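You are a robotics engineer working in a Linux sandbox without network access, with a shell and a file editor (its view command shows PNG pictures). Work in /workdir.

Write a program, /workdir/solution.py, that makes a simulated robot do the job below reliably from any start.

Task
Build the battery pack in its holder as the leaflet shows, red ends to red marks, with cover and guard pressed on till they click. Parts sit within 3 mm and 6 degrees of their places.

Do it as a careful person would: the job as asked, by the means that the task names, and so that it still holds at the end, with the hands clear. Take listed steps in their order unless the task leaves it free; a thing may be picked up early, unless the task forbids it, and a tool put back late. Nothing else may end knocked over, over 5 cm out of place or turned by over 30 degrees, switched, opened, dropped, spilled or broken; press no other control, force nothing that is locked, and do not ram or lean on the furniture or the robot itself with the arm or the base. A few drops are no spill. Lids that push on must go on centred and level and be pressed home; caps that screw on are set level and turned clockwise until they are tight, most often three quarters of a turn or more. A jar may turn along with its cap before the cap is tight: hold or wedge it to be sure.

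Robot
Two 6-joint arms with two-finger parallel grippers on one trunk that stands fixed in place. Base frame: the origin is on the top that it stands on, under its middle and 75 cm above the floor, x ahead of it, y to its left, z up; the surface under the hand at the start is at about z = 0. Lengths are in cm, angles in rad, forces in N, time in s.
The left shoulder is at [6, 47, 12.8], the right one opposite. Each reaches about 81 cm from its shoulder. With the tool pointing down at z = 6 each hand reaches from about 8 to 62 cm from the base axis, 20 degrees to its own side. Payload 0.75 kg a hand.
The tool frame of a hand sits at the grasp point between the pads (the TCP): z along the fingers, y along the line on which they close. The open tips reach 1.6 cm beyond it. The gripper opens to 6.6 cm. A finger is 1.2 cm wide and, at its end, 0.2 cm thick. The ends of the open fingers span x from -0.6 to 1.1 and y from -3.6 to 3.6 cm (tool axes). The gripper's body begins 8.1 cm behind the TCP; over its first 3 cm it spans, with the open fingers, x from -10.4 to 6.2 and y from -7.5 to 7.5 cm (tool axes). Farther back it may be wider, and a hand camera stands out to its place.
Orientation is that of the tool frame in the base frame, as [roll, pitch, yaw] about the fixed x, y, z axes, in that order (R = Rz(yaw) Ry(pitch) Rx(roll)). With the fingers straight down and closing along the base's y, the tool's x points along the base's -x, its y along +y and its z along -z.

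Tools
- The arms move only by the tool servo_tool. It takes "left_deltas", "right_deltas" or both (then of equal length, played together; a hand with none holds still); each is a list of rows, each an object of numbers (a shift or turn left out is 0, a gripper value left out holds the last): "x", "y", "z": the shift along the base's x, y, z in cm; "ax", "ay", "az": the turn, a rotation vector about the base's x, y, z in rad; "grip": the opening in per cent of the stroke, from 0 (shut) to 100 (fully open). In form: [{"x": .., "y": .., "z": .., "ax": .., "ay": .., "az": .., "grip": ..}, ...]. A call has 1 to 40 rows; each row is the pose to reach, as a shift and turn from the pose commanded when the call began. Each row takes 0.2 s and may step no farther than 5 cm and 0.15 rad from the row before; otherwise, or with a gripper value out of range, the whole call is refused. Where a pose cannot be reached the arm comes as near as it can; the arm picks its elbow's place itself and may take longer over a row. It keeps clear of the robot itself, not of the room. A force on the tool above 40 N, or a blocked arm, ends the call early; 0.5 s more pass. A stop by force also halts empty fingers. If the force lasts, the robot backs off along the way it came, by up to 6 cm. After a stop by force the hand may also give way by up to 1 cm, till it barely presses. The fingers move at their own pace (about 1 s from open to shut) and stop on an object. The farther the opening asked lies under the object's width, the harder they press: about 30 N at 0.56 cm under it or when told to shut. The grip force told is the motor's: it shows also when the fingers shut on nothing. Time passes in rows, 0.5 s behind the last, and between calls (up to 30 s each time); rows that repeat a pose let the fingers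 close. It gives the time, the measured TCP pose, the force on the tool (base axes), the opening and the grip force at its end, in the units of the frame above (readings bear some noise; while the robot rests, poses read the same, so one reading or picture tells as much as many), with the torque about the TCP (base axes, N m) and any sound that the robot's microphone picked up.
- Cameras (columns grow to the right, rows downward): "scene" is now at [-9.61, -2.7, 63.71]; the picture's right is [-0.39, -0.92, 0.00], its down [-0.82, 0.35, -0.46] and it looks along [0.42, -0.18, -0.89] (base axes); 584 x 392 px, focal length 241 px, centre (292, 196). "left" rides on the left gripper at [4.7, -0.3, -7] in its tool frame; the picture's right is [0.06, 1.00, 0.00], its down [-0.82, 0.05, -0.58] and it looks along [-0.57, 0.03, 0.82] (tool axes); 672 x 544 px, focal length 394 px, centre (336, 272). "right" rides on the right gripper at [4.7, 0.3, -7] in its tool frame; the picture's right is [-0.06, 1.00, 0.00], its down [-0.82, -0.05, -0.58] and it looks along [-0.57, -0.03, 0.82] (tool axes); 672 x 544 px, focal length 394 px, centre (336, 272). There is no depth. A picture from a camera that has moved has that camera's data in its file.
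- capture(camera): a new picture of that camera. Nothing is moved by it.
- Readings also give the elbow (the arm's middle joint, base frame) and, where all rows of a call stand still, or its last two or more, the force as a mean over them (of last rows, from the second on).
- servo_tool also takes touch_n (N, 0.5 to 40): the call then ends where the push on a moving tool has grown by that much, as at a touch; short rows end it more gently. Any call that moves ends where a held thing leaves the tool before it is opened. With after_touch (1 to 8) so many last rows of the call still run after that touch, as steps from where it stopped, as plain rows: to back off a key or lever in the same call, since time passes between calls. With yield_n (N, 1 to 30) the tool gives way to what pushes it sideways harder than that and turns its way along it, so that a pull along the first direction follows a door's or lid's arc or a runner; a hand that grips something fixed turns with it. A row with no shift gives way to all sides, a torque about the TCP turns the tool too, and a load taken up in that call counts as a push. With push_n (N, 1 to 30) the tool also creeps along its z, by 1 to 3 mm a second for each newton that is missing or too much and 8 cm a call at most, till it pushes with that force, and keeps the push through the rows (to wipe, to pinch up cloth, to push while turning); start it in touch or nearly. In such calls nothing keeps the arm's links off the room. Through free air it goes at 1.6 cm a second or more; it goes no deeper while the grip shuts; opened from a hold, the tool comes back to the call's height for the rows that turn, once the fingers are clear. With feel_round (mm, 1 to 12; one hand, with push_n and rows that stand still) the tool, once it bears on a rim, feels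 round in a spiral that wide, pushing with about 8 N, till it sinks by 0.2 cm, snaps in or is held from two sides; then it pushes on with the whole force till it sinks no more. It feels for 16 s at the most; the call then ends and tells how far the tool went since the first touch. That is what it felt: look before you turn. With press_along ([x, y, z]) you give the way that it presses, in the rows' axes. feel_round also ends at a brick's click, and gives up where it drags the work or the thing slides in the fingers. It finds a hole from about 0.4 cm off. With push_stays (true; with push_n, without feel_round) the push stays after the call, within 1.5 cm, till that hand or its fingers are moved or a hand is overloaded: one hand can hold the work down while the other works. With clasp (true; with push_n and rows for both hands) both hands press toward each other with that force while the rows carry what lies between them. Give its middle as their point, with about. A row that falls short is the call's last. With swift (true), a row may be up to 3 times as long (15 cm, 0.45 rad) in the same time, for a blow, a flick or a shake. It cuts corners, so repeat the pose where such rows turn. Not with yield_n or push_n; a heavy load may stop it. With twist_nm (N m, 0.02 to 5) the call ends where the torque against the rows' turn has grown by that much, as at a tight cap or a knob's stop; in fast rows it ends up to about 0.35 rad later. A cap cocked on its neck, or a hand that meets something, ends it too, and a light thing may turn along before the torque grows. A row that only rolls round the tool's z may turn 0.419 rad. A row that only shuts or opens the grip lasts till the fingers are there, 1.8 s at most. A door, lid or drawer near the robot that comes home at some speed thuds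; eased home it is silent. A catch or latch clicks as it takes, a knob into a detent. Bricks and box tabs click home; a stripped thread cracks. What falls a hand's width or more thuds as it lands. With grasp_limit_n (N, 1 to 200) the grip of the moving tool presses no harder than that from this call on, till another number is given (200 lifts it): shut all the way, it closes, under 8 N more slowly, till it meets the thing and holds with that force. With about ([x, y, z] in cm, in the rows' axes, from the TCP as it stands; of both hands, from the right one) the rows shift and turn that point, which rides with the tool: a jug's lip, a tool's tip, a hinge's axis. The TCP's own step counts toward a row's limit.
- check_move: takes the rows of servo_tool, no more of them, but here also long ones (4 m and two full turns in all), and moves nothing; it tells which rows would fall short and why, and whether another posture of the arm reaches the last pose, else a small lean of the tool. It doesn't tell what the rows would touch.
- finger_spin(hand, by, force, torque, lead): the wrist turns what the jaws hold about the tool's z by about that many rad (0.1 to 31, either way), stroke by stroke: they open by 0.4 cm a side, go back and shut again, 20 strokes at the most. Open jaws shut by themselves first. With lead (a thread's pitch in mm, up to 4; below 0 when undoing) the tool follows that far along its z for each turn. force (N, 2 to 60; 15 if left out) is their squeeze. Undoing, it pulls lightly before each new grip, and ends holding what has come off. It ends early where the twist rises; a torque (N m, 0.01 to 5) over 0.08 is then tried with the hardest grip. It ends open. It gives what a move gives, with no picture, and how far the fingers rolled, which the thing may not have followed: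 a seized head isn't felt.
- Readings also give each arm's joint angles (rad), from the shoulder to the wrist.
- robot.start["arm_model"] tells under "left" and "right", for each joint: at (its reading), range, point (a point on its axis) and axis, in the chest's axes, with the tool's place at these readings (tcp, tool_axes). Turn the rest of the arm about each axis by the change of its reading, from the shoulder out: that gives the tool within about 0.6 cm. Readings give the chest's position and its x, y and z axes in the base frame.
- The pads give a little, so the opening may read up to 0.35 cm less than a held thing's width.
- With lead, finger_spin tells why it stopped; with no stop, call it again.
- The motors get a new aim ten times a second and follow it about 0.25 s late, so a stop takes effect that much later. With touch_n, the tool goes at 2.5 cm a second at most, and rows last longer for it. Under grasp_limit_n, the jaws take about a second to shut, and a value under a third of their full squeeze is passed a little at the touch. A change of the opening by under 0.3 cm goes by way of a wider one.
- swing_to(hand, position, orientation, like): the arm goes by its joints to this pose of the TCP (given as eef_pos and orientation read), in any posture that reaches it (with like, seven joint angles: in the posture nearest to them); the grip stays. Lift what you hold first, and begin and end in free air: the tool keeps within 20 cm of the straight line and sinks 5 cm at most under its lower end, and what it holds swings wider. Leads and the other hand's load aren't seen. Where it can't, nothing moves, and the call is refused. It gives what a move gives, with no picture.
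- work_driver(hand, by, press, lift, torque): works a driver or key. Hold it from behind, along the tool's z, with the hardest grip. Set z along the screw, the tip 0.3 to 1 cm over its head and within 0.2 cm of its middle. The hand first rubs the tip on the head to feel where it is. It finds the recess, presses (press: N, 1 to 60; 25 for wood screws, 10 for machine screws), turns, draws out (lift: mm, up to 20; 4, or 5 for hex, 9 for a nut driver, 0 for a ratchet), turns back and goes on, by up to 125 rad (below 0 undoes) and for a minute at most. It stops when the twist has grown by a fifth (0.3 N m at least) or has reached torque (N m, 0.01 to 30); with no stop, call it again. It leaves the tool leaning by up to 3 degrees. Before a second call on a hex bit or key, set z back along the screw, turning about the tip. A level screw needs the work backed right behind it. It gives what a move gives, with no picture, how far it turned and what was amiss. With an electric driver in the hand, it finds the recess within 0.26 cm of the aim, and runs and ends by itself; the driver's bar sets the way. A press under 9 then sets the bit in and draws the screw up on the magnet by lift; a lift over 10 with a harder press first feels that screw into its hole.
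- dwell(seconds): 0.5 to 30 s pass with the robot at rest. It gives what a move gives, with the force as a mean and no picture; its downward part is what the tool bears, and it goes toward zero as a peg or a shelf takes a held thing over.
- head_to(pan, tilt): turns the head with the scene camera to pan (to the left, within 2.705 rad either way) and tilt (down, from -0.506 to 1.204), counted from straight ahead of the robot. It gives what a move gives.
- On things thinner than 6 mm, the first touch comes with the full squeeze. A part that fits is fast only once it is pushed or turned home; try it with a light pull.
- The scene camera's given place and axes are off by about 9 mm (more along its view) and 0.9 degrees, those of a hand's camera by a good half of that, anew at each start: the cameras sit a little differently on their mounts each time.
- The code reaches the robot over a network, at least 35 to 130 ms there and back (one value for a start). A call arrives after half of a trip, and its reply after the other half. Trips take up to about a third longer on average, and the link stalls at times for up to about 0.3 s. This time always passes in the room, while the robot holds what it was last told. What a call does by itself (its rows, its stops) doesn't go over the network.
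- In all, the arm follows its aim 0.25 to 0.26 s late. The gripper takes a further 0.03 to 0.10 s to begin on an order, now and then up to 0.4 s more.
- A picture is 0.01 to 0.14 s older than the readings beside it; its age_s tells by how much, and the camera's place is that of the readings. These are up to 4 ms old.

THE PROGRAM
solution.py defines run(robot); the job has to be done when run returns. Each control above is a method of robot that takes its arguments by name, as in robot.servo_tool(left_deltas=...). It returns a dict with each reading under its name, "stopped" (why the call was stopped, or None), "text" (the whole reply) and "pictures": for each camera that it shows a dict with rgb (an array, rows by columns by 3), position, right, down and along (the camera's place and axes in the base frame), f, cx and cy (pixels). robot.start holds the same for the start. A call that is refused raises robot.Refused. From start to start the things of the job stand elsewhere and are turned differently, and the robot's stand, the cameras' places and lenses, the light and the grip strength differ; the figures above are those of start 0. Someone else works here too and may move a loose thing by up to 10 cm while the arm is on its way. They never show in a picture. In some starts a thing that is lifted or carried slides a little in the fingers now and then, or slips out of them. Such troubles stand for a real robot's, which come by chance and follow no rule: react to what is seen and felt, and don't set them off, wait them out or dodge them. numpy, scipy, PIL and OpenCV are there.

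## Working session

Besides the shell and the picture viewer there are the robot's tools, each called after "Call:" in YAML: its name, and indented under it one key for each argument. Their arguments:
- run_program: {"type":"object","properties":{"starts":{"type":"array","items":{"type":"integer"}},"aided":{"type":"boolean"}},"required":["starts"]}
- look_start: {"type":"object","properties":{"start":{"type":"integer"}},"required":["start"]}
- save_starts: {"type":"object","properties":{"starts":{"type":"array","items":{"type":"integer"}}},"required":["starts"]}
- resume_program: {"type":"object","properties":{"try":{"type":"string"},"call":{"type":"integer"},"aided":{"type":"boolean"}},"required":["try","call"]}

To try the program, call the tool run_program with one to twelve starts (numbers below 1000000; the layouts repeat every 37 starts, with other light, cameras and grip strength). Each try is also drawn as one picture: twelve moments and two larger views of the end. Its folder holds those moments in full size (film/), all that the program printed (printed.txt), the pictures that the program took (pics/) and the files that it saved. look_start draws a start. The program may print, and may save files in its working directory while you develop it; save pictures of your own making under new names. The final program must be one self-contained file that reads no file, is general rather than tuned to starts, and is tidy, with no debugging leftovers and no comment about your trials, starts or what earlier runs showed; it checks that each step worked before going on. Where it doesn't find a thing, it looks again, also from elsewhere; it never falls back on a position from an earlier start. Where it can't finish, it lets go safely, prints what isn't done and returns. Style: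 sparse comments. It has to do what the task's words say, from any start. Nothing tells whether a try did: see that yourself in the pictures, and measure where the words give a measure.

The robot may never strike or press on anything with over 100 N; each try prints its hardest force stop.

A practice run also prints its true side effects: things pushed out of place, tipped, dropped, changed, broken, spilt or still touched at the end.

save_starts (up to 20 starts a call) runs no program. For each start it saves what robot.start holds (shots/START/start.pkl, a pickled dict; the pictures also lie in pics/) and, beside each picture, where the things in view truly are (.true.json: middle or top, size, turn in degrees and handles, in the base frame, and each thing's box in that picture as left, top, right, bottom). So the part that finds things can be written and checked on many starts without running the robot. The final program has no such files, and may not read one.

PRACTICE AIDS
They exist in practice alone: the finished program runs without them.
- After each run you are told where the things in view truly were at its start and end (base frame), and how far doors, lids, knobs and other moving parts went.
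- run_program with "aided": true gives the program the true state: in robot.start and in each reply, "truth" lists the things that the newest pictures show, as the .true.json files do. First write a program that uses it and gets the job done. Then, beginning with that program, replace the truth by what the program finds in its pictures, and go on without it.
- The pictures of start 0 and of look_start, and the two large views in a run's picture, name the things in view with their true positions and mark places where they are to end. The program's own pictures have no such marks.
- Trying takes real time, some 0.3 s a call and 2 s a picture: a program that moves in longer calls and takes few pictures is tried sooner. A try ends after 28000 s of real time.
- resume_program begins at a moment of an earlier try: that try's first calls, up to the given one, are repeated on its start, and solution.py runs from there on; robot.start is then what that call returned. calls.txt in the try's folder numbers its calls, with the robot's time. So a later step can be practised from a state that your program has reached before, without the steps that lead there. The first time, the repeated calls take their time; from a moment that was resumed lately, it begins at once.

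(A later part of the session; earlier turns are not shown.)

```bash
cd /workdir; sed -n 330,800p src/f_job.py
```

```text
        for plan in sorted(plans, key=lambda p: p.cost)[:60]:
            arm, T = plan.arm, part.pose @ plan.pick
            for other in self.arms:
                if other is not arm:
                    self.park(other)
            path = next(arm.routes(arm.tool(), T @ shift(z=-3), self.floor()))
            if arm.can(path + [T]) or plan.cost < 1.5 and self.route(arm, T @ shift(z=-3), [T]):
                #D log('plan', part.kind.name, arm.name, round(plan.cost, 2), 'pick', to_vector(plan.pick), 'width', plan.width, plan.final)
                return plan
        return None

    def fetch(self, part, seats):
        """Picks the part up; gives the plan by which it is held, or None if it has to be sought again."""
        kind, measured = part.kind, None
        for _ in range(8):
            plan, before = self.choose(part, seats), part.pose
            if plan is None and measured:
                raise Trouble(f'the {kind.name} lies where no hand can grip it')
            if plan is None or plan.arm is not measured:
                if not (plan and self.view_from(plan.arm, part.pose @ plan.pick) and self.locate(plan.arm, part, 13)):
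                    if not self.find(part):
                        return None
                measured = plan.arm if plan else self.nearest_arm(part.pose)
                continue
            arm, measured = plan.arm, None
            back = shift(z=-(kind.model.high[:, 2].max() - kind.tip + 1.0))
            if (self.reach(arm, part.pose @ plan.pick @ back, plan.opening + 1.0) and self.locate(arm, part, 0)
                    and not differs(kind, before, part.pose, 0.8, 0.1) and self.grasp(arm, part, plan, back)):
                return plan
        return None

    def reach(self, arm, goal, opening):
        """Goes the short way to a goal close by, or else round by a safe height."""
        v = gap(arm.tool(), goal)
        if norm(v[:2]) < 5 and norm(v[3:]) < 0.5:
            path = line(arm.tool(), between(arm.tool(), raised(goal, -v[2] * 0.3), 1.0)) + [goal]
            if arm.can(path) and arm.move(path, opening):
                arm.settle(goal, 0.25, 2)
                return True
        return self.travel(arm, goal, opening)

    def grasp(self, arm, part, plan, back):
        goal = part.pose @ plan.pick
        arm.move([goal @ back], plan.opening)
        arm.settle(goal @ back, 0.12, 2, goal[:3, 2])
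        left = arm.creep(goal, 7, 0.6, goal[:3, 2])
        if left < 0.35:
            arm.grip(0)
        #D log('grasp', part.kind.name, 'left', round(left, 2), 'width', arm.opening(), gap(arm.tool(), goal) * DEG)
        if left >= 0.35 or not -0.45 < arm.opening() - plan.width < 0.2:
            arm.grip(plan.opening)
            arm.move(line(arm.tool(), goal @ back))
            return False
        x, _, z, _, pitch, _ = to_vector(inv(arm.tool()) @ goal)
        part.held, part.width = shift(x, 0, z) @ turn(y=pitch) @ inv(plan.hold), plan.width
        arm.load = part
        self.loose.remove(part)
        arm.move(line(arm.tool(), raised(arm.tool(), 2.5), 0.9))
        return True

    # -------- putting it in

    def carry(self, arm, seat):
        """Brings the load high over its seat; gives whether it still sits well enough in the fingers to go in."""
        part = arm.load
        if not self.travel(arm, arm.above(arm.case() @ seat @ inv(part.held), self.floor())) or self.watch(arm) is None:
            return False
        hold = inv(part.held)
        if part.kind is CELL:
            if abs(apply(hold, TIP)[1]) < (2.0 if by_post(seat) else 1.2):
                return False
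            hold = dipped(hold, 0, 0) @ hold
        home = arm.case() @ seat @ hold
        return max(arm.strain(home), arm.strain(raised(home, 4))) < 5 and home[:3, 2] @ PLUMB > np.cos(0.65)

    def hover(self, arm, pose):
        """Lowers the load to pose, in the case's frame, and trims it by sight; gives the case's pose or None."""
        goal = arm.case() @ pose @ inv(arm.load.held)
        arm.settle(raised(goal, 1.6), 0.3, 2)
        arm.creep(goal, 7, 0.55)
        before = arm.load.held
        case = self.watch(arm)
        if case is None or norm(gap(before, arm.load.held)[3:]) > 0.15:
            return None
        arm.settle(case @ pose @ inv(arm.load.held), 0.05, 4)
        return case

    def lift(self, arm, height):
        arm.move(line(arm.tool(), raised(arm.tool(), height), 0.7))

    def let_go(self, arm, spare):
        part = arm.load
        part.pose, part.handled, arm.load = arm.tool() @ part.held, True, None
        self.loose.append(part)
        arm.grip(part.width + spare)
        self.lift(arm, 2.8)

    def lay_cell(self, arm, seat):
        """Dips the far end into the slot, slides it against the wall and lowers the held end."""
        case = None
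        for _ in range(3):
            if case is None and self.carry(arm, seat):
                case = self.hover(arm, seat @ dipped(inv(arm.load.held), -0.45, 1.25))
        if case is None:
            return False
        hold = inv(arm.load.held)
        arm.creep(case @ seat @ dipped(hold, -0.45, 0.15) @ hold, 6, 0.4)
        for along in (0.0, 0.15):
            arm.move([case @ seat @ dipped(hold, along, 0.1) @ hold])
            #D log('  slide', to_vector(inv(case @ seat @ dipped(hold, 0, 0)) @ arm.tool() @ arm.load.held) * DEG, arm.force())
        tips = apply(arm.tool(), [TIP + (x, y, 0) for x in (-0.4, 0.4) for y in (-1, 1)])
        arm.creep(raised(arm.tool(), WALL_Z + 0.1 + case[2, 3] - tips[:, 2].min()), 9, 0.3, steer=False)
        #D dev_peek(self, arm, seat)
        self.let_go(arm, 0.3)
        return True

    def push_on(self, arm, seat):
        """Lowers the load gently over its guides and presses it home; where it catches, it is lifted and tried again."""
        kind, clicks = arm.load.kind, self.link.clicks
        clear, entry = GUIDES[kind.name]
        for dx, dy in ((0, 0), (0, 0), (0.1, 0), (-0.1, 0), (0, 0.1), (0, -0.1)):
            if not self.carry(arm, seat):
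                break
            case = self.hover(arm, shift(dx, dy, clear + 0.5) @ seat)
            if case is None:
                continue
            home = case @ shift(dx, dy) @ seat @ inv(arm.load.held)
            arm.creep(raised(home, entry + 0.45), 6, 0.5)
            arm.creep(raised(home, entry - 0.15), 3.5, 0.15)
            height = arm.creep(raised(home, -0.4), 5, 0.22, steer=False) - 0.4
            #D log('entered', kind.name, gap(home, arm.tool()) * DEG, arm.force())
            if kind in SNAPPING and height < entry - 0.4 and self.link.clicks == clicks:
                arm.creep(raised(home, -0.6), 24, 0.28, steer=False)
                #D log('pushed', kind.name, gap(home, arm.tool()) * DEG, arm.force(), 'clicks', self.link.clicks)
            #D dev_peek(self, arm, seat)
            if self.link.clicks > clicks:
                arm.move([raised(arm.tool(), -0.25)])
            if height < (entry - 0.4 if kind in SNAPPING else 0.25):
                self.let_go(arm, 1.2)
                return True
            self.lift(arm, 1.5)
        return False

    def set_down(self, arm):
        """Lays the load on a free piece of table or, with no way there, on what is under it."""
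        goals = sorted((arm.case() @ target @ inv(arm.load.held) for target in self.free_spot(arm, arm.load)), key=arm.strain)
        any(self.travel(arm, raised(goal, 3.5)) for goal in goals[:3])
        arm.creep(raised(arm.tool(), -arm.lowest(arm.tool()) - 0.4), 5, 0.4)
        self.let_go(arm, 1.2)

    def inspect(self, arm, part, seat):
        """Whether the part sits in its seat; if not, its pose is updated where it can be seen."""
        kind, looks = part.kind, 0
        rise, half = GUIDES[kind.name][1], kind.model.half[1]
        for stance in ((0, 0.25, 0), (0.9, 0.3, 0.2), (-0.9, 0.4, -0.2), (0, 0.5, 0), (0, 0, 0)):
            if looks == 2 or not self.travel(arm, arm.facing(apply(arm.case() @ seat, [0, 0, 1]), *stance, half + 3.5), OPEN):
                continue
            view, looks = arm.look(), looks + 1
            case = self.see_case(arm, view, [(kind.model, arm.case() @ seat)])
            level, *perched = (
                fit(view, kind.model, case @ seat @ shift(z=z) @ turn(x=tilt / half),
                    spread(0.3, 0.3, 0.003, 1e-4, 1e-4, 0.05 if z or kind is not CELL else 0.003), [(self.pack, case)])
                for z, tilt in np.array([(0, 0), (0.5, 0.5), (0.5, -0.5), (1, 0)]) * rise)
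            best, error = max(perched, key=lambda f: f.quality), to_vector(inv(case @ seat) @ level.pose)
            #D dev_fit('level ' + kind.name, view, kind.model, level, [(self.pack, case)], case @ seat)
            #D dev_fit('perched ' + kind.name, view, kind.model, best, [(self.pack, case)], case @ seat)
            if level.quality > max(0.55, best.quality - 0.03) and norm(error[:2]) < 0.25 and abs(error[5]) < 0.04:
                return True
            if best.quality > 0.45:
                part.pose = best.pose
        return False

    def add_to_pack(self, kind, seat):
        if kind is COVER:
            self.solids = [(*solid[:5], False) for solid in self.solids]
        for low, high, paint, bevel, axis, edges in kind.model.solids:
            corners = apply(seat, [low, high])
            axis = axis if axis < 0 else int(np.abs(seat[:3, axis]).argmax())
            self.solids.append((corners.min(0), corners.max(0), paint, bevel, axis, edges and kind is COVER))
        self.seated.append((kind, seat))
        self.pack = Model(self.solids)
        self.top = self.pack.high[:, 2].max()

    def put_in(self, part, seats):
        """One attempt at taking the part to one of the seats; gives the arm that put it there, if one did."""
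        try:
            plan = self.fetch(part, seats)
            if plan is None:
                self.loose.remove(part)
                return None
            insert = self.lay_cell if part.kind is CELL else self.push_on
            if not (plan.final and insert(plan.arm, plan.target)):
                self.set_down(plan.arm)
            return plan.arm
        except Dropped:
            arm = next(arm for arm in self.arms if arm.load is part)
            #D log('DROPPED', part.kind.name, arm.tool()[:3, 3], self.link.reply['stopped'])
            self.let_go(arm, 1.2)
            part.pose = flat(*part.pose[:2, 3], yaw_of(part.pose), min(part.pose[2, 3], 3.5 if self.on_holder(part.pose) else 0.5))
            if not self.find(part):
                self.loose.remove(part)
                return None
            return self.nearest_arm(part.pose)

    def fit_part(self, kind, places):
        """Puts a part of this kind in the first of these places, unless it falls into another; removes that place."""
        turns = [turn(z=yaw) for yaw in np.arange(0, 6, kind.period)]
        for _ in range(10):
            parts, clicks = [p for p in self.loose if p.kind is kind] or [self.search(kind)], self.link.clicks
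            part = max(parts, key=lambda p: 100 * p.handled + min(norm(p.pose[:2, 3] - arm.shoulder[:2, 3]) for arm in self.arms))
            arm = self.put_in(part, [places[0] @ T for T in turns])
            for (i, place), T in itertools.product(enumerate(places), turns):
                if arm and not differs(kind, arm.case() @ place @ T, part.pose, 1.5, 0.2):
                    if self.link.clicks > clicks if kind in SNAPPING else self.inspect(arm, part, place @ T):
                        self.loose.remove(part)
                        self.add_to_pack(kind, places.pop(i))
                        #D log('DONE', kind.name)
                        return
        raise Trouble(f'the {kind.name} could not be put in')

    def build(self):
        self.begin()
        cells = [flat(0, SLOTS[slot], -np.sign(self.red_votes[slot]) * PI / 2, CELL_Z) for slot in (0, 4, 1, 3, 2)]
        while cells:
            self.fit_part(CELL, cells)
        for kind, height in ((CLAMP, POST_Z), (BOARD, 4.75), (COVER, 2.0), (GUARD, 6.3)):
            self.fit_part(kind, [shift(z=height)])

    def clear_away(self):
        for arm in self.arms:
            if arm.load is not None:
                try:
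                    self.set_down(arm)
                except Dropped:
                    self.let_go(arm, 1.2)
            self.park(arm)


def run(robot):
    job = Job(robot)
    #D dev_start(job)
    for step in (job.build, job.clear_away):
        try:
            step()
        except (Trouble, robot.Refused) as trouble:
            print(f'Not finished: {trouble}. In place: {", ".join(kind.name for kind, _ in job.seated) or "nothing"}.')
```

```bash
cd /workdir; cat src/a_geom.py src/b_models.py src/d_parts.py
```

```text
"""Builds the battery pack: five cells, clamp, circuit board, cover and terminal guard.

Lengths are in cm. Poses are 4 x 4 matrices. Parts are found by colour and then measured by fitting
solid models to the edges in the hand cameras' pictures.
"""
import copy
import itertools
from collections import namedtuple

import cv2
import numpy as np
from scipy.spatial.transform import Rotation

PI = np.pi


def turn(x=0.0, y=0.0, z=0.0):
    T = np.eye(4)
    T[:3, :3] = cv2.Rodrigues(np.array([x, y, z], float))[0]
    return T


def shift(x=0.0, y=0.0, z=0.0):
    T = np.eye(4)
    T[:3, 3] = x, y, z
    return T


def inv(T):
    U = np.eye(4)
    U[:3, :3] = T[:3, :3].T
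    U[:3, 3] = -T[:3, :3].T @ T[:3, 3]
    return U


def to_pose(v):
    return shift(*v[:3]) @ turn(*v[3:])


def to_vector(T):
    return np.r_[T[:3, 3], Rotation.from_matrix(T[:3, :3]).as_rotvec()]


def gap(A, B):
    """Shift and rotation vector, in base axes, that lead from pose A to pose B."""
    return np.r_[B[:3, 3] - A[:3, 3], Rotation.from_matrix(B[:3, :3] @ A[:3, :3].T).as_rotvec()]


def moved(T, v):
    U = turn(*v[3:]) @ T
    U[:3, 3] = T[:3, 3] + v[:3]
    return U


def apply(T, points):
    return np.asarray(points, float) @ T[:3, :3].T + T[:3, 3]


def flat(x, y, yaw, z=0.0):
    return shift(x, y, z) @ turn(z=yaw)


def yaw_of(T):
    return np.arctan2(T[1, 0], T[0, 0])


def wrap(angle, period=2 * PI):
    return (angle + period / 2) % period - period / 2


def norm(v):
    return np.linalg.norm(v, axis=-1)


def unit(v):
    return v / np.maximum(norm(v), 1e-9)[..., None]


# ---------------------------------------------------------------- solid models

TABLE, BLACK, WHITE, WOOD, RED, TEAL, GREEN, GREY, YELLOW, STEEL, HOLE = range(11)
PAINT = np.array([(225, 188, 125), (42, 36, 30), (228, 208, 168), (215, 168, 100), (200, 55, 40), (60, 140, 115),
                  (45, 105, 55), (200, 180, 138), (235, 175, 25), (170, 155, 130), (70, 58, 40)], float)


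def span(s):
    return sorted(s) if np.ndim(s) else (-s, s)


def box(x, y, z, paint, bevel=0.0, axis=-1, edges=True):
    """A box, or with an axis the cylinder inside it. Each span is a pair of limits or a half width."""
    spans = np.array([span(s) for s in (x, y, z)], float)
    return spans[:, 0], spans[:, 1], paint, bevel, axis, edges


def disc(x, y, radius, z, paint, **more):
    return box((x - radius, x + radius), (y - radius, y + radius), z, paint, axis=2, **more)


class Model:
    def __init__(self, solids, spacing=0.197):
        self.solids = solids
        self.low, self.high, self.paint, _, self.axis, _ = (np.array(c) for c in zip(*solids))
        self.middle, self.half = (self.high.max(0) + self.low.min(0)) / 2, (self.high.max(0) - self.low.min(0)) / 2
        self.corners = self.middle + self.half * list(itertools.product((-1, 1), repeat=3))
        rows = [r for s in solids if s[5] for r in self.edge_rows(s, spacing)]
        self.point, self.tangent, self.side_a, self.side_b, self.bevel, self.radius = (
            np.concatenate([np.broadcast_to(r[k], r[0].shape if k < 4 else len(r[0])) for r in rows]) for k in range(6))

    @staticmethod
    def edge_rows(solid, spacing):
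        low, high, _, bevel, axis, _ = solid
        mid, half, e = (low + high) / 2, (high - low) / 2, np.eye(3)
        for i in range(3) if axis < 0 else [axis]:
            j, k = (i + 1) % 3, (i + 2) % 3
            count = int(2 * half[i] / spacing)
            line = mid + np.outer((np.arange(count) + 0.5) / max(count, 1) * 2 - 1, e[i] * (half[i] - bevel))
            for s in (-1, 1):
                if axis < 0:
                    for t in (-1, 1):
                        yield line + s * half[j] * e[j] + t * half[k] * e[k], e[i], s * e[j], t * e[k], bevel, 0.0
                    continue
                yield line, e[i], s * e[j], s * e[j], 0.0, s * half[j]
                if s > 0 or half[i] > 0.1:
                    a = np.linspace(0, 2 * PI, max(16, int(2 * PI * half[j] / spacing)), endpoint=False)
                    out = np.outer(np.cos(a), e[j]) + np.outer(np.sin(a), e[k])
                    yield mid + s * half[i] * e[i] + half[j] * out, np.cross(e[i], out), out, s * e[i], bevel, 0.0

    def outline(self, eye):
        """The edge points as seen from eye: for sharp solids, and with their bevels."""
        ray = eye - self.point
        across = unit(np.cross(self.tangent, ray))
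        sharp = self.point + across * self.radius[:, None]
        out = self.side_a + self.side_b
        crease = ((ray * self.side_a).sum(1) > 0) & ((ray * self.side_b).sum(1) > 0)
        bulge = np.where(crease[:, None], unit(out), across * np.sign((across * out).sum(1))[:, None])
        return sharp, sharp + (bulge - out) * self.bevel[:, None]

    def distance(self, points):
        """Distance of each point from the nearest solid, negative inside."""
        offset = np.abs(points[:, None] - (self.low + self.high) / 2)
        half, radial = (self.high - self.low) / 2, (self.axis[:, None] >= 0) & (self.axis[:, None] != np.arange(3))
        beyond = np.where(radial, (norm(offset * radial)[..., None] - half) / np.sqrt(2), offset - half)
        return (norm(np.maximum(beyond, 0)) + np.minimum(beyond.max(2), 0)).min(1)

    def cast(self, eye, rays):
        """Depth, paint and face normal of the first hit of each ray."""
        rays = np.where(np.abs(rays) < 1e-9, 1e-9, rays)
        depth, paint, normal = np.full(len(rays), np.inf), np.zeros(len(rays), int), np.zeros((len(rays), 3))
        for low, high, colour, axis in zip(self.low, self.high, self.paint, self.axis):
            t0, t1 = (low - eye) / rays, (high - eye) / rays
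            enter, leave = np.minimum(t0, t1), np.maximum(t0, t1)
            hit = np.flatnonzero((enter.max(1) < leave.min(1)) & (leave.min(1) > 0) & (enter.max(1) < depth))
            if not len(hit):
                continue
            enter, leave, d = enter[hit], leave[hit], rays[hit]
            face = np.eye(3)[enter.argmax(1)] * -np.sign(d)
            t, good = enter.max(1), np.ones(len(hit), bool)
            if axis >= 0:
                keep = np.arange(3) != axis
                o, r = (eye - (low + high) / 2) * keep, (high - low)[(axis + 1) % 3] / 2
                a, b = ((d * keep) ** 2).sum(1), d @ o
                root = b * b - a * (o @ o - r * r)
                near, far = (-b - np.sqrt(np.abs(root))) / a, (-b + np.sqrt(np.abs(root))) / a
                t = np.maximum(near, enter[:, axis])
                good = (root > 0) & (t < np.minimum(far, leave[:, axis])) & (t < depth[hit])
                face = np.where((near > enter[:, axis])[:, None], (o + d * keep * t[:, None]) / r, face)
            hit = hit[good]
            depth[hit], paint[hit], normal[hit] = t[good], colour, face[good]
        return depth, paint, normal


# ---------------------------------------------------------------- the parts
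# Each lies along its y axis with its origin under its middle; a cell's origin is on its axis.

PITCH, CELL_Z, CRADLE_Z, WALL_Z, POST_Z, PIN_Z, FLANGE_Z = 2.2, 2.95, 1.7, 2.9, 3.85, 5.3, 1.83
SLOTS = PITCH * np.arange(-2, 3)
MARK_X = 2.28

Kind = namedtuple('Kind', 'name model period patches least widths tip offsets', defaults=((), 0.0, (0.0,)))


def case_solids():
    solids = [box(5.54, 10.29, (0, 1.2), WOOD), box(3.92, 7.1, (1.2, FLANGE_Z), BLACK),
              box(3.35, 5.4, (FLANGE_Z, 2.05), BLACK, edges=False)]
    for s, paint in ((-1, RED), (1, BLACK)):
        solids += [box((s * 3.95, s * 5.14), 6.11, (1.2, 1.67), WHITE), box(3.94, (s * 7.12, s * 8.3), (1.2, 1.67), WHITE),
                   box((s * 3.31, s * 3.44), 6.6, (FLANGE_Z, WALL_Z), BLACK),
                   box(3.31, (s * 5.37, s * 6.6), (FLANGE_Z, WALL_Z), BLACK),
                   box(1.19, (s * 5.57, s * 6.48), (WALL_Z, POST_Z), paint), disc(0, s * 6.0, 0.235, (POST_Z, 5.15), paint)]
        solids += [disc(x, s * 9.31, 0.4, (1.2, 1.21), STEEL) for x in (-3.95, 3.95)]
    return solids + [box(3.31, (y - 0.13, y + 0.13), (FLANGE_Z, WALL_Z), BLACK) for y in SLOTS[1:] - PITCH / 2]


def holes(z, paint):
    return [disc(0, y, 0.285, (z - 0.05, z + 0.002), paint) for y in (-6.0, 6.0)]


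def rim(paint, x, y, z):
    """Strips round a part that must not show its paint."""
    return [(paint, False, *place, z) for s in (-1, 1)
            for place in (((s * (x + 0.5), s * (x + 1.2)), y), (x, (s * (y + 0.5), s * (y + 1.2))))]


CASE = Kind('case', Model(case_solids()), 2 * PI,
            [(BLACK, True, 3.6, (-5, 6.8), 2.3), (RED, True, 0.9, (-6.3, -5.7), 3.6), (RED, False, 0.9, (5.7, 6.3), 3.6)]
            + rim(BLACK, 4.1, 7.3, 1.6), 0.15)
CELL = Kind('cell', Model([box(0.9, (-3.25, 1.72), 0.9, TEAL, 0.03, 1), box(0.9, (1.72, 3.25), 0.9, RED, 0.03, 1)]), 2 * PI,
            [(TEAL, True, 0.6, (-3.0, -0.8), 0.3), (TEAL, True, 0.6, (-0.8, 1.4), 0.3), (RED, True, 0.5, (2.0, 3.0), 0.3)], 0.4,
            widths=(1.8,), tip=-0.4, offsets=(-2.4, 2.4, 0.0))
CLAMP = Kind('clamp', Model([box(1.2, 6.6, (0, 0.9), WHITE, 0.03)] + holes(0.9, HOLE)), PI,
             [(WHITE, True, 0.9, (0, 6.3), 0.8), (WHITE, True, 0.9, (-6.3, 0), 0.8)] + rim(WHITE, 1.3, 6.7, 0.5), 0.3,
             widths=(2.4,), tip=0.2, offsets=(0.0, -1.5, 1.5, -3.0, 3.0))
BOARD = Kind('board', Model([box(2.09, 6.6, (0, 0.17), GREEN), box(0.79, 1.09, (0.1, 2.0), BLACK, 0.05),
                             box(1.66, (-5.46, -4.06), (0.17, 0.41), RED)] + holes(0.17, TABLE)
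                            + [box((x - r, x + r), (y - r, y + r), (0.17, 0.29), BLACK)
                               for x, y, r in ((0.7, -2.61, 0.4), (-0.91, 2.8, 0.4), (0.79, 4.5, 0.5))]), 2 * PI,
             [(GREEN, True, 1.8, (-3.8, 6.3), 0.2), (RED, True, 1.3, (-5.2, -4.3), 0.4)] + rim(GREEN, 2.1, 6.6, 0.1), 0.15,
             widths=(1.58, 2.18), tip=0.55)
COVER = Kind('cover', Model([box(3.9, 7.1, (0, 3.6), GREY, 0.13), box(1.3, 1.6, (3.65, 5.6), BLACK, 0.24),
                             box(3.905, 3.49, (0.66, 3.03), HOLE, edges=False)]), PI,
             [(WHITE, True, 3.6, (2.5, 6.8), 3.8), (WHITE, True, 3.6, (-6.8, -2.5), 3.8), (BLACK, True, 1.0, 1.3, 5.5),
              (BLACK, False, 3.6, 6.8, 3.8)] + rim(WHITE, 4.0, 7.2, 3.8), 0.04,
             widths=(2.58, 3.16), tip=4.15)
GUARD = Kind('guard', Model([box(1.65, 1.95, (0, 1.6), YELLOW, 0.2)], 0.1), PI,
             [(YELLOW, True, 1.4, 1.7, 1.5)] + rim(YELLOW, 1.6, 1.9, 1.0), 0.2,
             widths=(3.3, 3.9), tip=0.3, offsets=(0.0, -1.0, 1.0))
```

```bash
cd /workdir; cat src/c_vision.py; cat dev/hooks.py; cat dev/ev.sh; cat dev/sv.py; ls runs
```

```text
# ---------------------------------------------------------------- pictures

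def ramp(v, zero, one):
    return np.clip((v - zero) / (one - zero), 0, 1)


def tone(colour):
    """Colour relative to the table's, with brightness counting a third, since shadows change it."""
    return colour - colour.mean(-1, keepdims=True) * (2 / 3)


def table_colour(pixels, known):
    """The lit table's colour among these pixels; known is its colour in an earlier picture, if any."""
    r, g, b = pixels.T
    if known is None:
        like, known = (g > 0.7 * r) & (g < 1.02 * r) & (b > 0.4 * r) & (b < 0.8 * r), PAINT[TABLE]
    else:
        like = norm(unit(pixels / known) - unit(np.ones(3))) < 0.035
    like &= (r > 80) & (r < 253)
    if like.sum() < 600:
        return known
    return np.median(pixels[like & (r >= np.percentile(r[like], 40))], axis=0)


class View:
    """A picture with its camera pose; blind marks the pixels that show the hand's own fingers."""

    def __init__(self, picture, table=None):
        rgb = np.asarray(picture['rgb'], np.float32)
        self.f, self.centre = picture['f'], np.array([picture['cx'], picture['cy']]) - 0.5
        self.pose = shift(*picture['position'])
        axes = np.column_stack([picture[k] for k in ('right', 'down', 'along')])
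        self.pose[:3, :3] = Rotation.from_matrix(axes).as_matrix()
        self.blind = self.backdrop = np.zeros(rgb.shape[:2], np.uint8)
        smooth = cv2.GaussianBlur(rgb, (0, 0), 0.7)
        self.table = table_colour(smooth[::4, ::4].reshape(-1, 3), table)
        self.relative = smooth / self.table.astype(np.float32)
        self.tones = tone(self.relative)

    def likeness(self):
        """For each paint, how much each pixel looks like it, from 0 to 1."""
        r, g, b = np.moveaxis(self.relative, 2, 0)
        light = (r + g + b) / 3
        blue, red, yellow = (b - r) / (b + r + 0.1), (r - g) / (r + g + 0.1), (g - b) / (g + b + 0.1)
        neutral = ramp(np.abs(red), 0.2, 0.1)
        greenish = ramp(red, -0.07, -0.14) * ramp(g, 0.15, 0.3)
        maps = {WHITE: neutral * ramp(blue, 0.025, 0.06) * ramp(light, 0.35, 0.5),
                BLACK: neutral * ramp(light, 0.5, 0.35),
                RED: ramp(red, 0.12, 0.26) * ramp(yellow, 0.3, 0.2),
                TEAL: greenish * ramp(yellow, 0.01, -0.03),
                GREEN: greenish * ramp(yellow, -0.06, -0.025),
                YELLOW: ramp(yellow, 0.2, 0.35) * ramp(np.abs(red), 0.3, 0.2)}
        return {paint: np.where(self.blind, 0.5, m).astype(np.float32) for paint, m in maps.items()}

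    def between_fingers(self):
        """The same view for a thing that shows in front of the fingers."""
        view = copy.copy(self)
        view.blind, view.backdrop = self.backdrop, self.blind
        return view

    def pixels(self, in_camera):
        return in_camera[..., :2] / np.maximum(in_camera[..., 2:], 1e-3) * self.f + self.centre

    def project(self, points):
        return self.pixels(apply(inv(self.pose), points))

    def sees(self, uv, margin=2):
        h, w = self.blind.shape
        u, v = np.round(np.clip(uv, -1, 9999)).astype(int).T
        inside = (u >= margin) & (u < w - margin) & (v >= margin) & (v < h - margin)
        return inside & (self.blind[np.clip(v, 0, h - 1), np.clip(u, 0, w - 1)] == 0)

    def sample(self, layer, uv):
        uv = uv.astype(np.float32)
        return cv2.remap(layer, uv[..., 0], uv[..., 1], cv2.INTER_LINEAR, borderMode=cv2.BORDER_REPLICATE)

    def from_above(self, layer, plane, step, size, unseen):
        """The layer resampled on a square grid in the xy plane of the given frame."""
        T = inv(self.pose) @ plane
        K = np.array([[self.f, 0, self.centre[0]], [0, self.f, self.centre[1]], [0, 0, 1]])
        return cv2.warpPerspective(layer, K @ (T[:3, [0, 1, 3]] * [step, step, 1]), (size, size),
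                                   flags=cv2.WARP_INVERSE_MAP | cv2.INTER_LINEAR, borderValue=unseen)

    def expect(self, scene, uv):
        """Depth, paint and tone that the scene, a list of (model, pose), gives at these pixels."""
        rays = np.column_stack([(uv - self.centre) / self.f, np.ones(len(uv))])
        finger = self.sample(self.backdrop, uv[None])[0] > 0 if len(uv) else np.zeros(0, bool)
        depth, paint, up = np.full(len(uv), np.inf), np.where(finger, BLACK, TABLE), np.ones(len(uv))
        for i, (model, pose) in enumerate(scene):
            T = inv(pose) @ self.pose
            d, p, n = model.cast(T[:3, 3], rays @ T[:3, :3].T)
            nearer = (d < depth) & ~(finger & (i > 0))
            depth[nearer], paint[nearer], up[nearer] = d[nearer], p[nearer], n[nearer] @ pose[2, :3]
        shade = 0.62 + 0.38 * np.clip(up, 0, 1)
        return depth, paint, tone(PAINT[paint] * shade[:, None] / PAINT[TABLE])


def peak_offsets(score, rise, s):
    """Per row, the place of the best score refined on the rise, and that rise."""
    score[:, 1:-1] *= (rise[:, 1:-1] >= rise[:, 2:]) & (rise[:, 1:-1] >= rise[:, :-2])
    best, rows = score[:, 1:-1].argmax(1) + 1, np.arange(len(score))
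    a, b, c = rise[rows, best - 1], rise[rows, best], rise[rows, best + 1]
    offset = s[best] + 0.25 * np.clip((c - a) / np.maximum(2 * b - a - c, 1e-6), -1, 1)
    return offset, b * (score[rows, best] > 0)


class Outline:
    """Points of a rigid thing that are matched to edges in a picture, each along its normal there."""
    view = points = normal = target = weight = None

    def misses(self, T):
        return (self.view.pixels(apply(T, self.points)) * self.normal).sum(1) - self.target

    def slopes(self, T):
        """Derivative of the misses by a small motion of the thing in its own frame."""
        p = apply(T, self.points)
        g = np.column_stack([self.normal, -(self.normal * p[:, :2]).sum(1) / p[:, 2]]) * self.view.f / p[:, 2:]
        g = g @ T[:3, :3]
        return np.column_stack([g, np.cross(self.points, g)])


class Edges(Outline):
    """The edges of a model that should show in a view, matched within reach pixels."""

    def __init__(self, view, model, pose, others, reach):
        self.view = view
        T = inv(view.pose) @ pose
        sharp, exact = model.outline(inv(T)[:3, 3])
        p = apply(T, sharp)
        uv = view.pixels(p)
        along = view.pixels(p + 0.01 * model.tangent @ T[:3, :3].T) - uv
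        normal = unit(along)[:, ::-1] * [1, -1]
        index = np.flatnonzero((p[:, 2] > 1) & (norm(along) * p[:, 2] > 0.002 * view.f)
                               & view.sees(uv + 3 * normal) & view.sees(uv - 3 * normal))
        probes = uv[index, None] + np.array([-2.5, -0.4, 0.4, 2.5])[:, None] * normal[index, None]
        depth, paint, colour = view.expect([(model, pose), *others], probes.reshape(-1, 2))
        depth, paint, sides = depth.reshape(-1, 4), paint.reshape(-1, 4), colour.reshape(-1, 4, 3)[:, 1:3]
        shown = np.abs(depth[:, 1:3].min(1) - p[index, 2]) < 0.12 + 0.5 * np.abs(model.radius[index])
        clean = (paint[:, 0] == paint[:, 1]) & (paint[:, 2] == paint[:, 3])
        crisp = (paint[:, 1] != paint[:, 2]) | (model.bevel[index] < 0.11)
        keep = shown & clean & crisp & (norm(sides[:, 1] - sides[:, 0]) > 0.07)
        self.points, self.normal = exact[index[keep]], normal[index[keep]]
        self.target, self.weight = np.zeros(keep.sum()), np.zeros(keep.sum())
        if keep.any():
            self.match(view.pixels(apply(T, self.points)), sides[keep], reach)

    def match(self, uv, sides, reach):
        view, step = self.view, sides[:, 1] - sides[:, 0]
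        s = np.arange(-reach - 3, reach + 3.1, 0.5)
        line = uv[:, None] + s[:, None] * self.normal[:, None]
        across = self.normal[:, None, ::-1] * [1, -1]
        tones = sum(view.sample(view.tones, line + k * across) for k in (-1.2, 0, 1.2)) / 3
        rise = ((tones[:, 7:-5] - tones[:, 5:-7]) * unit(step)[:, None]).sum(2)
        alike = (unit(tones[:, 10:-2] - tones[:, 2:-10]) * unit(step)[:, None]).sum(2) > 0.45
        wrong = norm(tones[:, 1:-11] - sides[:, :1]) + norm(tones[:, 11:-1] - sides[:, 1:])
        score = np.sqrt(np.maximum(rise, 0)) * np.exp(-(wrong / 0.5) ** 2 - 0.7 * (s[6:-6] / reach) ** 2) * alike
        score *= view.sees(line[:, 6:-6].reshape(-1, 2)).reshape(score.shape)
        offset, strength = peak_offsets(score, rise, s[6:-6])
        self.target = (uv * self.normal).sum(1) + offset
        self.weight = (strength > 0.06 * norm(step)) * np.clip(strength / 0.04, 0, 1) ** 2


FINGER = np.array([(-2.168, 0.566, -4.0), (-0.113, 0.0, 1.6), (0.856, 0.0, 1.64), (0.856, 0.18, 1.64), (1.595, 1.746, -2.0)])


def finger_outlines(opening):
    return [(FINGER + [0, opening / 2, 0]) * [1, side, 1] for side in (-1, 1)]


class FingerEdges(Outline):
    """The silhouettes of the hand's own fingers; T is the tool's pose in the camera."""

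    def __init__(self, view, T, opening, reach):
        self.view = view
        points, ahead = [], []
        for side, corners in zip((-1, 1), finger_outlines(opening)):
            for a, count in ((0, 30), (1, 10), (3, 30)):
                run = corners[a + 1] - corners[a]
                points.append(corners[a] + np.linspace(0.06, 0.94, count)[:, None] * run)
                ahead.append(points[-1] + 0.01 * side * run)
        self.points = np.vstack(points)
        uv = view.pixels(apply(T, self.points))
        self.normal = unit(view.pixels(apply(T, np.vstack(ahead))) - uv)[:, ::-1] * [1, -1]
        s = np.arange(-reach - 3, reach + 3.1, 0.5)
        light = view.sample(view.relative, uv[:, None] + s[:, None] * self.normal[:, None]).mean(2)
        rise = light[:, 7:-5] - light[:, 5:-7]
        offset, strength = peak_offsets(rise * (light[:, :-12] < 0.45) * (light[:, 12:] > 0.6), rise, s[6:-6])
        self.target = (uv * self.normal).sum(1) + offset
        self.weight = 1.0 * ((strength > 0.1) & view.sees(uv, 8))


def hide_fingers(view, T, opening):
    view.blind = view.blind.copy()
    for corners in finger_outlines(opening):
        uv = view.pixels(apply(T, corners))
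        inner, outer = uv[0] + 600 * unit(uv[0] - uv[1]), uv[4] + 600 * unit(uv[4] - uv[3])
        cv2.fillPoly(view.blind, [np.round(np.vstack([inner, uv, outer])).astype(np.int32)], 1)
    view.blind = cv2.dilate(view.blind, np.ones((5, 5), np.uint8))


def adjust(outlines, T, prior, stiffness, reach):
    """Moves the pose T onto the matched edges, held toward the prior; gives it and what the edges tell of it."""
    weight = np.concatenate([o.weight for o in outlines])
    for _ in range(4):
        miss = np.concatenate([o.misses(T) for o in outlines])
        slope = np.vstack([o.slopes(T) for o in outlines])
        w = weight / (1 + (miss / (0.3 * reach)) ** 2) ** 2 / max(1.0, 0.3 * reach) ** 2
        told = (slope.T * w) @ slope
        T = T @ to_pose(-np.linalg.solve(told + stiffness, (slope.T * w) @ miss + stiffness @ to_vector(inv(prior) @ T)))
    return T, told


def spread(*sigma):
    return np.diag(1 / np.square(sigma))


Fit = namedtuple('Fit', 'pose quality count told')


def fit(view, model, pose, stiffness, others=(), reaches=(12, 7, 4, 2.5), prior=None):
    """The pose of a model in a view; quality is the share of its expected edges that are really there."""
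    prior = inv(view.pose) @ (pose if prior is None else prior)
    for reach in reaches:
        edges = Edges(view, model, pose, others, reach)
        T, told = adjust([edges], inv(view.pose) @ pose, prior, stiffness, reach)
        pose = view.pose @ T
    hits = (np.abs(edges.misses(T)) < 1.2) & (edges.weight > 0)
    return Fit(pose, hits.sum() / (len(hits) + 4), len(hits), told)


def spot(view, kind, centre, radius, base=0.0, step=0.3):
    """Poses round centre where the colours look like this kind of thing lying at height base, best first."""
    maps, size, found = view.likeness(), int(2 * radius / step), []
    for yaw in np.arange(0, kind.period - 0.01, PI / 24):
        corner = flat(*centre, yaw, base) @ shift(-radius, -radius)
        score = 1.0
        for paint, wanted, x, y, z in kind.patches:
            (x0, x1), (y0, y1) = span(x), span(y)
            layer = view.from_above(maps[paint], corner @ shift((x0 + x1) / 2, (y0 + y1) / 2, z), step, size, 0.5)
            share = cv2.blur(layer, (int((x1 - x0) / step) | 1, int((y1 - y0) / step) | 1))
            score = score * (share if wanted else 1 - 0.75 * share)
        peaks = (score > kind.least) & (score == cv2.dilate(score, np.ones((7, 7), np.uint8)))
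        found += [(score[j, i], corner @ shift(i * step, j * step)) for j, i in zip(*np.nonzero(peaks))]
    poses = []
    for _, pose in sorted(found, key=lambda f: -f[0])[:2000]:
        if all(np.any(np.abs(apply(inv(p), pose[:3, 3])[:2]) > 1.5 * kind.model.half[:2]) for p in poses):
            poses.append(pose)
    return poses


import pickle as _pk, time as _time
from PIL import Image as _Image
np.set_printoptions(linewidth=200, suppress=True, precision=2)
DEG = np.array([1, 1, 1, 57.3, 57.3, 57.3])
_S = {'n': 0, 'job': None, 'k': 0}


def log(*a):
    j = _S['job']
    print(f"{j.link.reply['time'] if j else 0:6.1f}", *a)


def dev_start(job):
    _S['job'] = job


def dev_view(arm, view):
    _S['n'] += 1
    view.n = _S['n']
    view.arm = arm
    _pk.dump(dict(rgb=np.clip(view.relative * view.table, 0, 255).astype('u1'), raw=_S.get('raw'), pose=view.pose, table=view.table, blind=np.packbits(view.blind),
                  name=arm and arm.name, mount=arm and arm.mount, case=arm and arm.case(), opening=arm and arm.opening(),
                  held=arm and arm.load and arm.load.held, solids=_S['job'].pack.solids) if False else
             dict(raw=_S.get('raw'), pose=view.pose, table=view.table, name=arm and arm.name, mount=arm and arm.mount, case=arm and arm.case(), opening=arm and arm.opening(),
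                  held=arm and arm.load and arm.load.held, solids=_S['job'].pack.solids), open(f"v{view.n:03d}.pk", 'wb'))


_picture = Link.picture


def _pic(self, camera):
    p = _picture(self, camera)
    _S['raw'] = dict(p)
    return p


Link.picture = _pic


def dev_fit(what, view, model, found, others=(), ref=None):
    _S['k'] += 1
    e = Edges(view, model, found.pose, others, 2.5)
    im = (255 * np.clip(view.relative * view.table / 255, 0, 1) ** 0.7).astype('u1')
    T = inv(view.pose) @ found.pose
    if len(e.points):
        for q, m, w in zip(view.pixels(apply(T, e.points)), e.misses(T), e.weight):
            cv2.circle(im, tuple(int(x) for x in np.round(q)), 1, (0, 255, 0) if w > 0 and abs(m) < 1.2 else (0, 60, 255), -1)
    name = f"f{view.n:03d}_{_S['k']:03d}_{what.replace(' ', '_')}.jpg"
    _Image.fromarray(im[::-1, ::-1]).save(name, quality=88)
    log(f'{what} q={found.quality:.2f} n={found.count}', name[:8], 'at', found.pose[:3, 3], 'd', None if ref is None else to_vector(inv(ref) @ found.pose) * DEG)


def dev_peek(job, arm, seat):
    view = arm.look()
    part = arm.load
    case = fit(view, job.pack, arm.case(), spread(0.2, 0.2, 0.2, 0.008, 0.008, 0.008), [(part.kind.model, arm.tool() @ part.held)], (10, 6, 3.5, 2.5)).pose
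    view = view.between_fingers() if part.kind in (CELL, CLAMP, GUARD) else view
    f = fit(view, part.kind.model, arm.tool() @ part.held, spread(.3, .3, .3, .1, .02, .05), [(job.pack, case)])
    dev_fit('peek ' + part.kind.name, view, part.kind.model, f, [(job.pack, case)], case @ seat)


def dev_done(job, kind):
    log('DONE', kind.name)


def dev_servo(link, arguments):
    keep = {k: v for k, v in link.reply.items() if k != 'pictures'}
    with open('servo.pk', 'ab') as f:
        _pk.dump((arguments, keep), f)
#!/bin/bash
# notable events of a run
sed -n '/votes/,$p' /workdir/runs/$1/printed.txt | grep -v "calib\| case q\|creep\|settle\|slide\|peek" | cut -c1-${2:-135}
import sys; sys.path.insert(0,'/workdir/dev')
from t_fric import *
run,t0,t1=sys.argv[1],float(sys.argv[2]),float(sys.argv[3])
np.set_printoptions(precision=2)
for a,r in records(run):
    if t0<=r['time']<=t1:
        k=[x for x in a if x.endswith('deltas')][0]; n=k.split('_')[0]; l=a[k][-1]
        print(r['time'],n,len(a[k]),'d',np.array([l[x] for x in ('x','y','z','ax','ay','az')]),'at',r[n+'_eef_pos'],np.round(r[n+'_orientation'],2),'F',r[n+'_wrist_force'],'w',r[n+'_gripper_width'],'q',np.round(r[n+'_joint angles'],2)[[0,1,3,4,5,6]] if 'q' in sys.argv else '',r['stopped'] or '')
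        if 'rows' in sys.argv:
            for l in a[k]: print('     ',np.array([l[x] for x in ('x','y','z','ax','ay','az')]))
002_start1
004_start0
005_start1
006_start1
007_start2
008_start0
009_start27
010_start1
011_start1
012_start1
013_start1
014_start1
015_start1
015_start27
016_start27
017_start1
017_start38
018_start1
018_start15
018_start32
```

```bash
cd /workdir; for r in 015_start1 015_start27 017_start1 017_start38 018_start1 018_start15 018_start32; do echo $r $(wc -l < runs/$r/calls.txt) calls $(ls runs/$r/pics | grep -c png) pics; tail -1 runs/$r/calls.txt | cut -c1-150; stat -c '%y' runs/$r/calls.txt; done; ls -la --time-style=full-iso tmp/src_015 | head -4; df -h /workdir | tail -1; du -sh runs; cat dev/x_feel.py
```

```text
015_start1 797 calls 103 pics
797 998.4 s servo_tool
1970-01-01 00:00:00.000000000 +0000
015_start27 475 calls 64 pics
475 614.2 s servo_tool
1970-01-01 00:00:00.000000000 +0000
017_start1 320 calls 38 pics
320 476.5 s servo_tool
1970-01-01 00:00:00.000000000 +0000
017_start38 281 calls 40 pics
281 455.2 s servo_tool
1970-01-01 00:00:00.000000000 +0000
018_start1 318 calls 40 pics
318 382.7 s servo_tool
1970-01-01 00:00:00.000000000 +0000
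018_start15 312 calls 40 pics
312 352.8 s servo_tool
1970-01-01 00:00:00.000000000 +0000
018_start32 322 calls 40 pics
322 367.4 s servo_tool
1970-01-01 00:00:00.000000000 +0000
total 88
drwxr-xr-x 2 agent agent  4096 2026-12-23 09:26:34.008466947 +0000 .
drwxr-xr-x 3 agent agent  4096 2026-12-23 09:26:34.005771145 +0000 ..
-rw-r--r-- 1 agent agent  1585 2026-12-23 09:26:34.008390355 +0000 a_geom.py
/dev/vda        252G  2.6G   79G   4% /
1.1G	runs

_offs = [(0, 0), (0.1, 0), (-0.1, 0), (0, 0.1), (0, -0.1), (0.2, 0), (-0.2, 0), (0, 0.2), (0, -0.2)]
def _build(self):
    self.begin()
    self.fit_part(COVER, [shift(z=2.0)])
    part = [p for p in self.loose if p.kind is GUARD][0]
    seat = shift(z=6.3)
    plan = self.fetch(part, [seat, seat @ turn(z=PI)])
    arm, seat = plan.arm, plan.target
    clear, entry = GUIDES['guard']
    for dx, dy in _offs:
        if not self.carry(arm, seat):
            break
        case = self.hover(arm, shift(dx, dy, clear + 0.5) @ seat)
        if case is None:
            continue
        home = case @ shift(dx, dy) @ seat @ inv(arm.load.held)
        arm.creep(raised(home, entry + 0.45), 6, 0.5)
        arm.creep(raised(home, entry - 0.15), 3.5, 0.15)
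        log('TOUCH', dx, dy, gap(case @ seat, arm.tool() @ arm.load.held) * DEG, arm.force())
        arm.creep(raised(home, 0.85), 5, 0.22, steer=False)
        log('TRIAL', dx, dy, gap(case @ seat, arm.tool() @ arm.load.held) * DEG, arm.force())
        self.lift(arm, 1.5)
    self.push_on(arm, seat)
Job.build = _build
```

```bash
cd /workdir; grep -n "creep\|settle\|entered\|pushed\|REPLY\|peek" runs/018_start1/printed.txt | tail -60 | cut -c1-170
```

```text
212: 292.7   creep [ 0.02 -0.09 -0.32  0.31 -0.04 -0.02] F [-0.1  0.5  5.3] w 3.78
213: 293.8   creep [ 0.01 -0.12 -0.29  0.25 -0.04 -0.02] F [ 1.4  3.5 13.1] w 3.78
218: 300.5   creep [ 0.03  0.18 -1.35 -0.19  0.63  0.03] F [0.2 1.1 2.8] w 3.78
219: 301.5   creep [ 0.03  0.05 -0.73 -0.11 -0.44  0.02] F [-3.9 -7.  -0.9] w 3.78
220: 302.6   creep [-0.09 -0.01 -0.27 -0.29 -0.15  0.02] F [1.  1.2 1.7] w 3.78
221: 303.6   creep [-0.03  0.01  0.03 -0.35 -0.25 -0.01] F [0.2 0.9 3.2] w 3.78
225: 303.6   settle 0 [-0.01 -0.02  0.05 -0.01  0.14 -0.09]
226: 305.2   creep [ 0.04  0.01 -0.38  0.11 -0.03 -0.07] F [1.2 0.1 2.4] w 3.78
227: 306.3   creep [-0.08 -0.02 -0.29  0.1   0.15 -0.17] F [ 0.7 -0.3  1.8] w 3.78
228: 307.3   creep [ 0.01  0.02 -0.1   0.11  0.03 -0.04] F [0.1 1.8 1.5] w 3.78
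229: 308.4   creep [-0.03  0.01  0.01  0.23 -0.02 -0.04] F [-0.4 -1.   3.4] w 3.78
231: 309.4   creep [-0.05 -0.03 -0.26  0.05  0.09 -0.03] F [ 2.2  3.1 12.4] w 3.78
236: 315.0   creep [-0.04 -0.03 -1.35  0.23 -0.35 -0.15] F [0.4 1.1 1.7] w 3.78
237: 316.1   creep [-0.02  0.01 -0.89  0.24 -0.34 -0.1 ] F [0.6 0.4 2.7] w 3.78
238: 317.1   creep [-0.02  0.03 -0.27  0.24 -0.33 -0.15] F [-0.4  1.   2.7] w 3.78
239: 318.1   creep [-0.06 -0.06 -0.    0.24 -0.32 -0.13] F [0.2 1.2 2.9] w 3.78
243: 322.8   settle 3 [-0.07  0.05  0.25  0.57 -0.09 -0.12]
244: 323.9   creep [-0.01 -0.07 -0.34  0.18 -0.33 -0.07] F [1.1 1.4 2. ] w 3.78
245: 324.9   creep [-0.02  0.01 -0.16  0.41 -0.21 -0.1 ] F [1.9 1.9 2.4] w 3.78
246: 325.9   creep [-0.03 -0.02 -0.1   0.24 -0.1  -0.08] F [-0.4  0.7  1.8] w 3.78
247: 327.0   creep [-0.04 -0.02 -0.06  0.24 -0.1  -0.08] F [-0.2  0.6  1.8] w 3.78
248: 328.0   creep [-0.07 -0.05  0.    0.18 -0.1  -0.08] F [-0.3 -1.6  5.7] w 3.78
250: 329.1   creep [-0.06 -0.03 -0.3   0.29 -0.09 -0.08] F [-2.3 -4.8  3.3] w 3.78
251: 330.1   creep [-0.08 -0.05 -0.3   0.17 -0.09 -0.13] F [-0.6 -1.1  7.4] w 3.78
252: 331.2   creep [-0.08 -0.11 -0.29 -0.05  0.01 -0.07] F [ 0.7 -0.4 13.6] w 3.78
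257: 336.9   creep [-0.05  0.03 -1.28 -0.49 -0.53 -0.01] F [1.1 1.1 1.4] w 3.78
258: 337.9   creep [-0.05 -0.04 -0.72 -0.6  -0.64 -0.02] F [-0.2  1.8  3.2] w 3.78
259: 338.9   creep [ 0.01  0.1  -0.19 -0.48 -0.74  0.04] F [0.6 1.  2.8] w 3.78
260: 339.9   creep [ 0.11 -0.06  0.15  0.1   0.07  0.1 ] F [-4.3 -7.4 -1.5] w 3.78
264: 344.6   settle 3 [ 0.07  0.   -0.26  0.35 -0.59  0.05]
265: 345.7   creep [-0.07 -0.07 -0.14 -0.08 -0.17 -0.31] F [ 3.4  7.6 -0.1] w 3.78
266: 346.7   creep [-0.19  0.03 -0.06  0.15  0.22  0.  ] F [3.5 8.2 0.3] w 3.78
267: 347.8   creep [ 0.15 -0.07 -0.01 -0.25 -0.67  0.49] F [ 1.2  3.8 -0.6] w 3.78
268: 348.8   creep [-0.07  0.07 -0.52  0.04  0.   -0.16] F [4.2 7.7 0.3] w 3.78
269: 349.8   creep [ 0.03 -0.02 -0.49 -0.29 -0.41 -0.06] F [ 2.7  5.7 -0.3] w 3.78
270: 350.9   creep [-0.1   0.01 -0.44 -0.2   0.06 -0.26] F [ 3.6  7.1 -0.3] w 3.78
271: 352.1   creep [ 0.1   0.02 -0.22 -0.45 -0.41  0.03] F [3.5 7.3 0.2] w 3.78
272: 353.2   creep [-0.08  0.05 -0.24 -0.41  0.05 -0.01] F [2.7 4.4 0.5] w 3.78
273: 354.2   creep [ 0.08 -0.05 -0.2  -0.78 -0.32  0.33] F [ 2.6  6.9 -0.5] w 3.78
274: 355.3   creep [-0.06  0.04 -0.05 -0.58  0.11  0.02] F [2.5 7.1 0.7] w 3.78
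275: 356.3   creep [-0.05  0.03 -0.05 -0.58  0.11  0.02] F [4.2 6.5 0.5] w 3.78
276: 357.4   creep [ 0.09  0.05 -0.08 -0.68 -0.19  0.06] F [ 0.2  0.6 -2.8] w 3.78
277: 358.4   creep [ 0.04 -0.01 -1.6  -1.1   0.04 -0.09] F [3.  6.4 2.8] w 3.78
278: 359.5   creep [ 0.03 -0.03 -1.6  -1.22  0.04 -0.21] F [3.4 6.7 1.7] w 3.78
279: 360.5   creep [ 0.02 -0.05 -1.5  -1.28  0.16 -0.19] F [1.7 5.7 0.6] w 3.78
280: 361.6   creep [ 0.05 -0.02 -1.43 -1.39  0.15 -0.18] F [2.8 4.9 1.4] w 3.78
281: 362.6   creep [ 0.05 -0.02 -1.43 -1.39  0.15 -0.18] F [2.1 4.9 0.3] w 3.78
282: 363.6   creep [ 0.04 -0.05 -1.22 -1.67  0.04 -0.05] F [2.8 5.6 1.2] w 3.78
283: 364.7   creep [ 0.04  0.01 -0.94 -1.78  0.04 -0.01] F [ 2.6  6.3 -0.6] w 3.78
284: 365.7   creep [ 0.04  0.01 -0.83 -1.9   0.16  0.  ] F [ 2.8  6.2 -0.1] w 3.78
285: 366.8   creep [ 0.03  0.02 -0.8  -1.95  0.16  0.01] F [3.2 6.3 1. ] w 3.78
286: 367.8   creep [ 0.03  0.   -0.6  -2.07  0.22 -0.09] F [3.2 6.3 0.1] w 3.78
287: 368.8   creep [ 0.03  0.   -0.61 -2.07  0.22 -0.09] F [2.  4.  0.4] w 3.78
288: 369.9   creep [ 0.04 -0.06 -0.48 -2.36  0.44 -0.07] F [3.4 4.  0.5] w 3.78
289: 370.9   creep [ 0.04 -0.05 -0.47 -2.36  0.44 -0.06] F [1.  3.3 1.5] w 3.78
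290: 370.9 entered guard [-0.04  0.05  0.07  2.36 -0.44  0.06] [1.  3.3 1.5]
291: 372.0 REPLY None ['heard: snap']
292: 372.0   creep [ 0.01 -0.04 -0.52 -2.6   0.5  -0.04] F [2.2 3.7 2.5] w 3.78
293: 372.0 pushed guard [-0.01  0.04 -0.08  2.6  -0.5   0.04] [2.2 3.7 2.5] clicks 2
294: 372.0 peek guard q=0.77 n=172 f037_062 at [26.42 -3.29  6.2 ] d [ 0.04  0.08 -0.16  2.69 -0.27  0.02]
```

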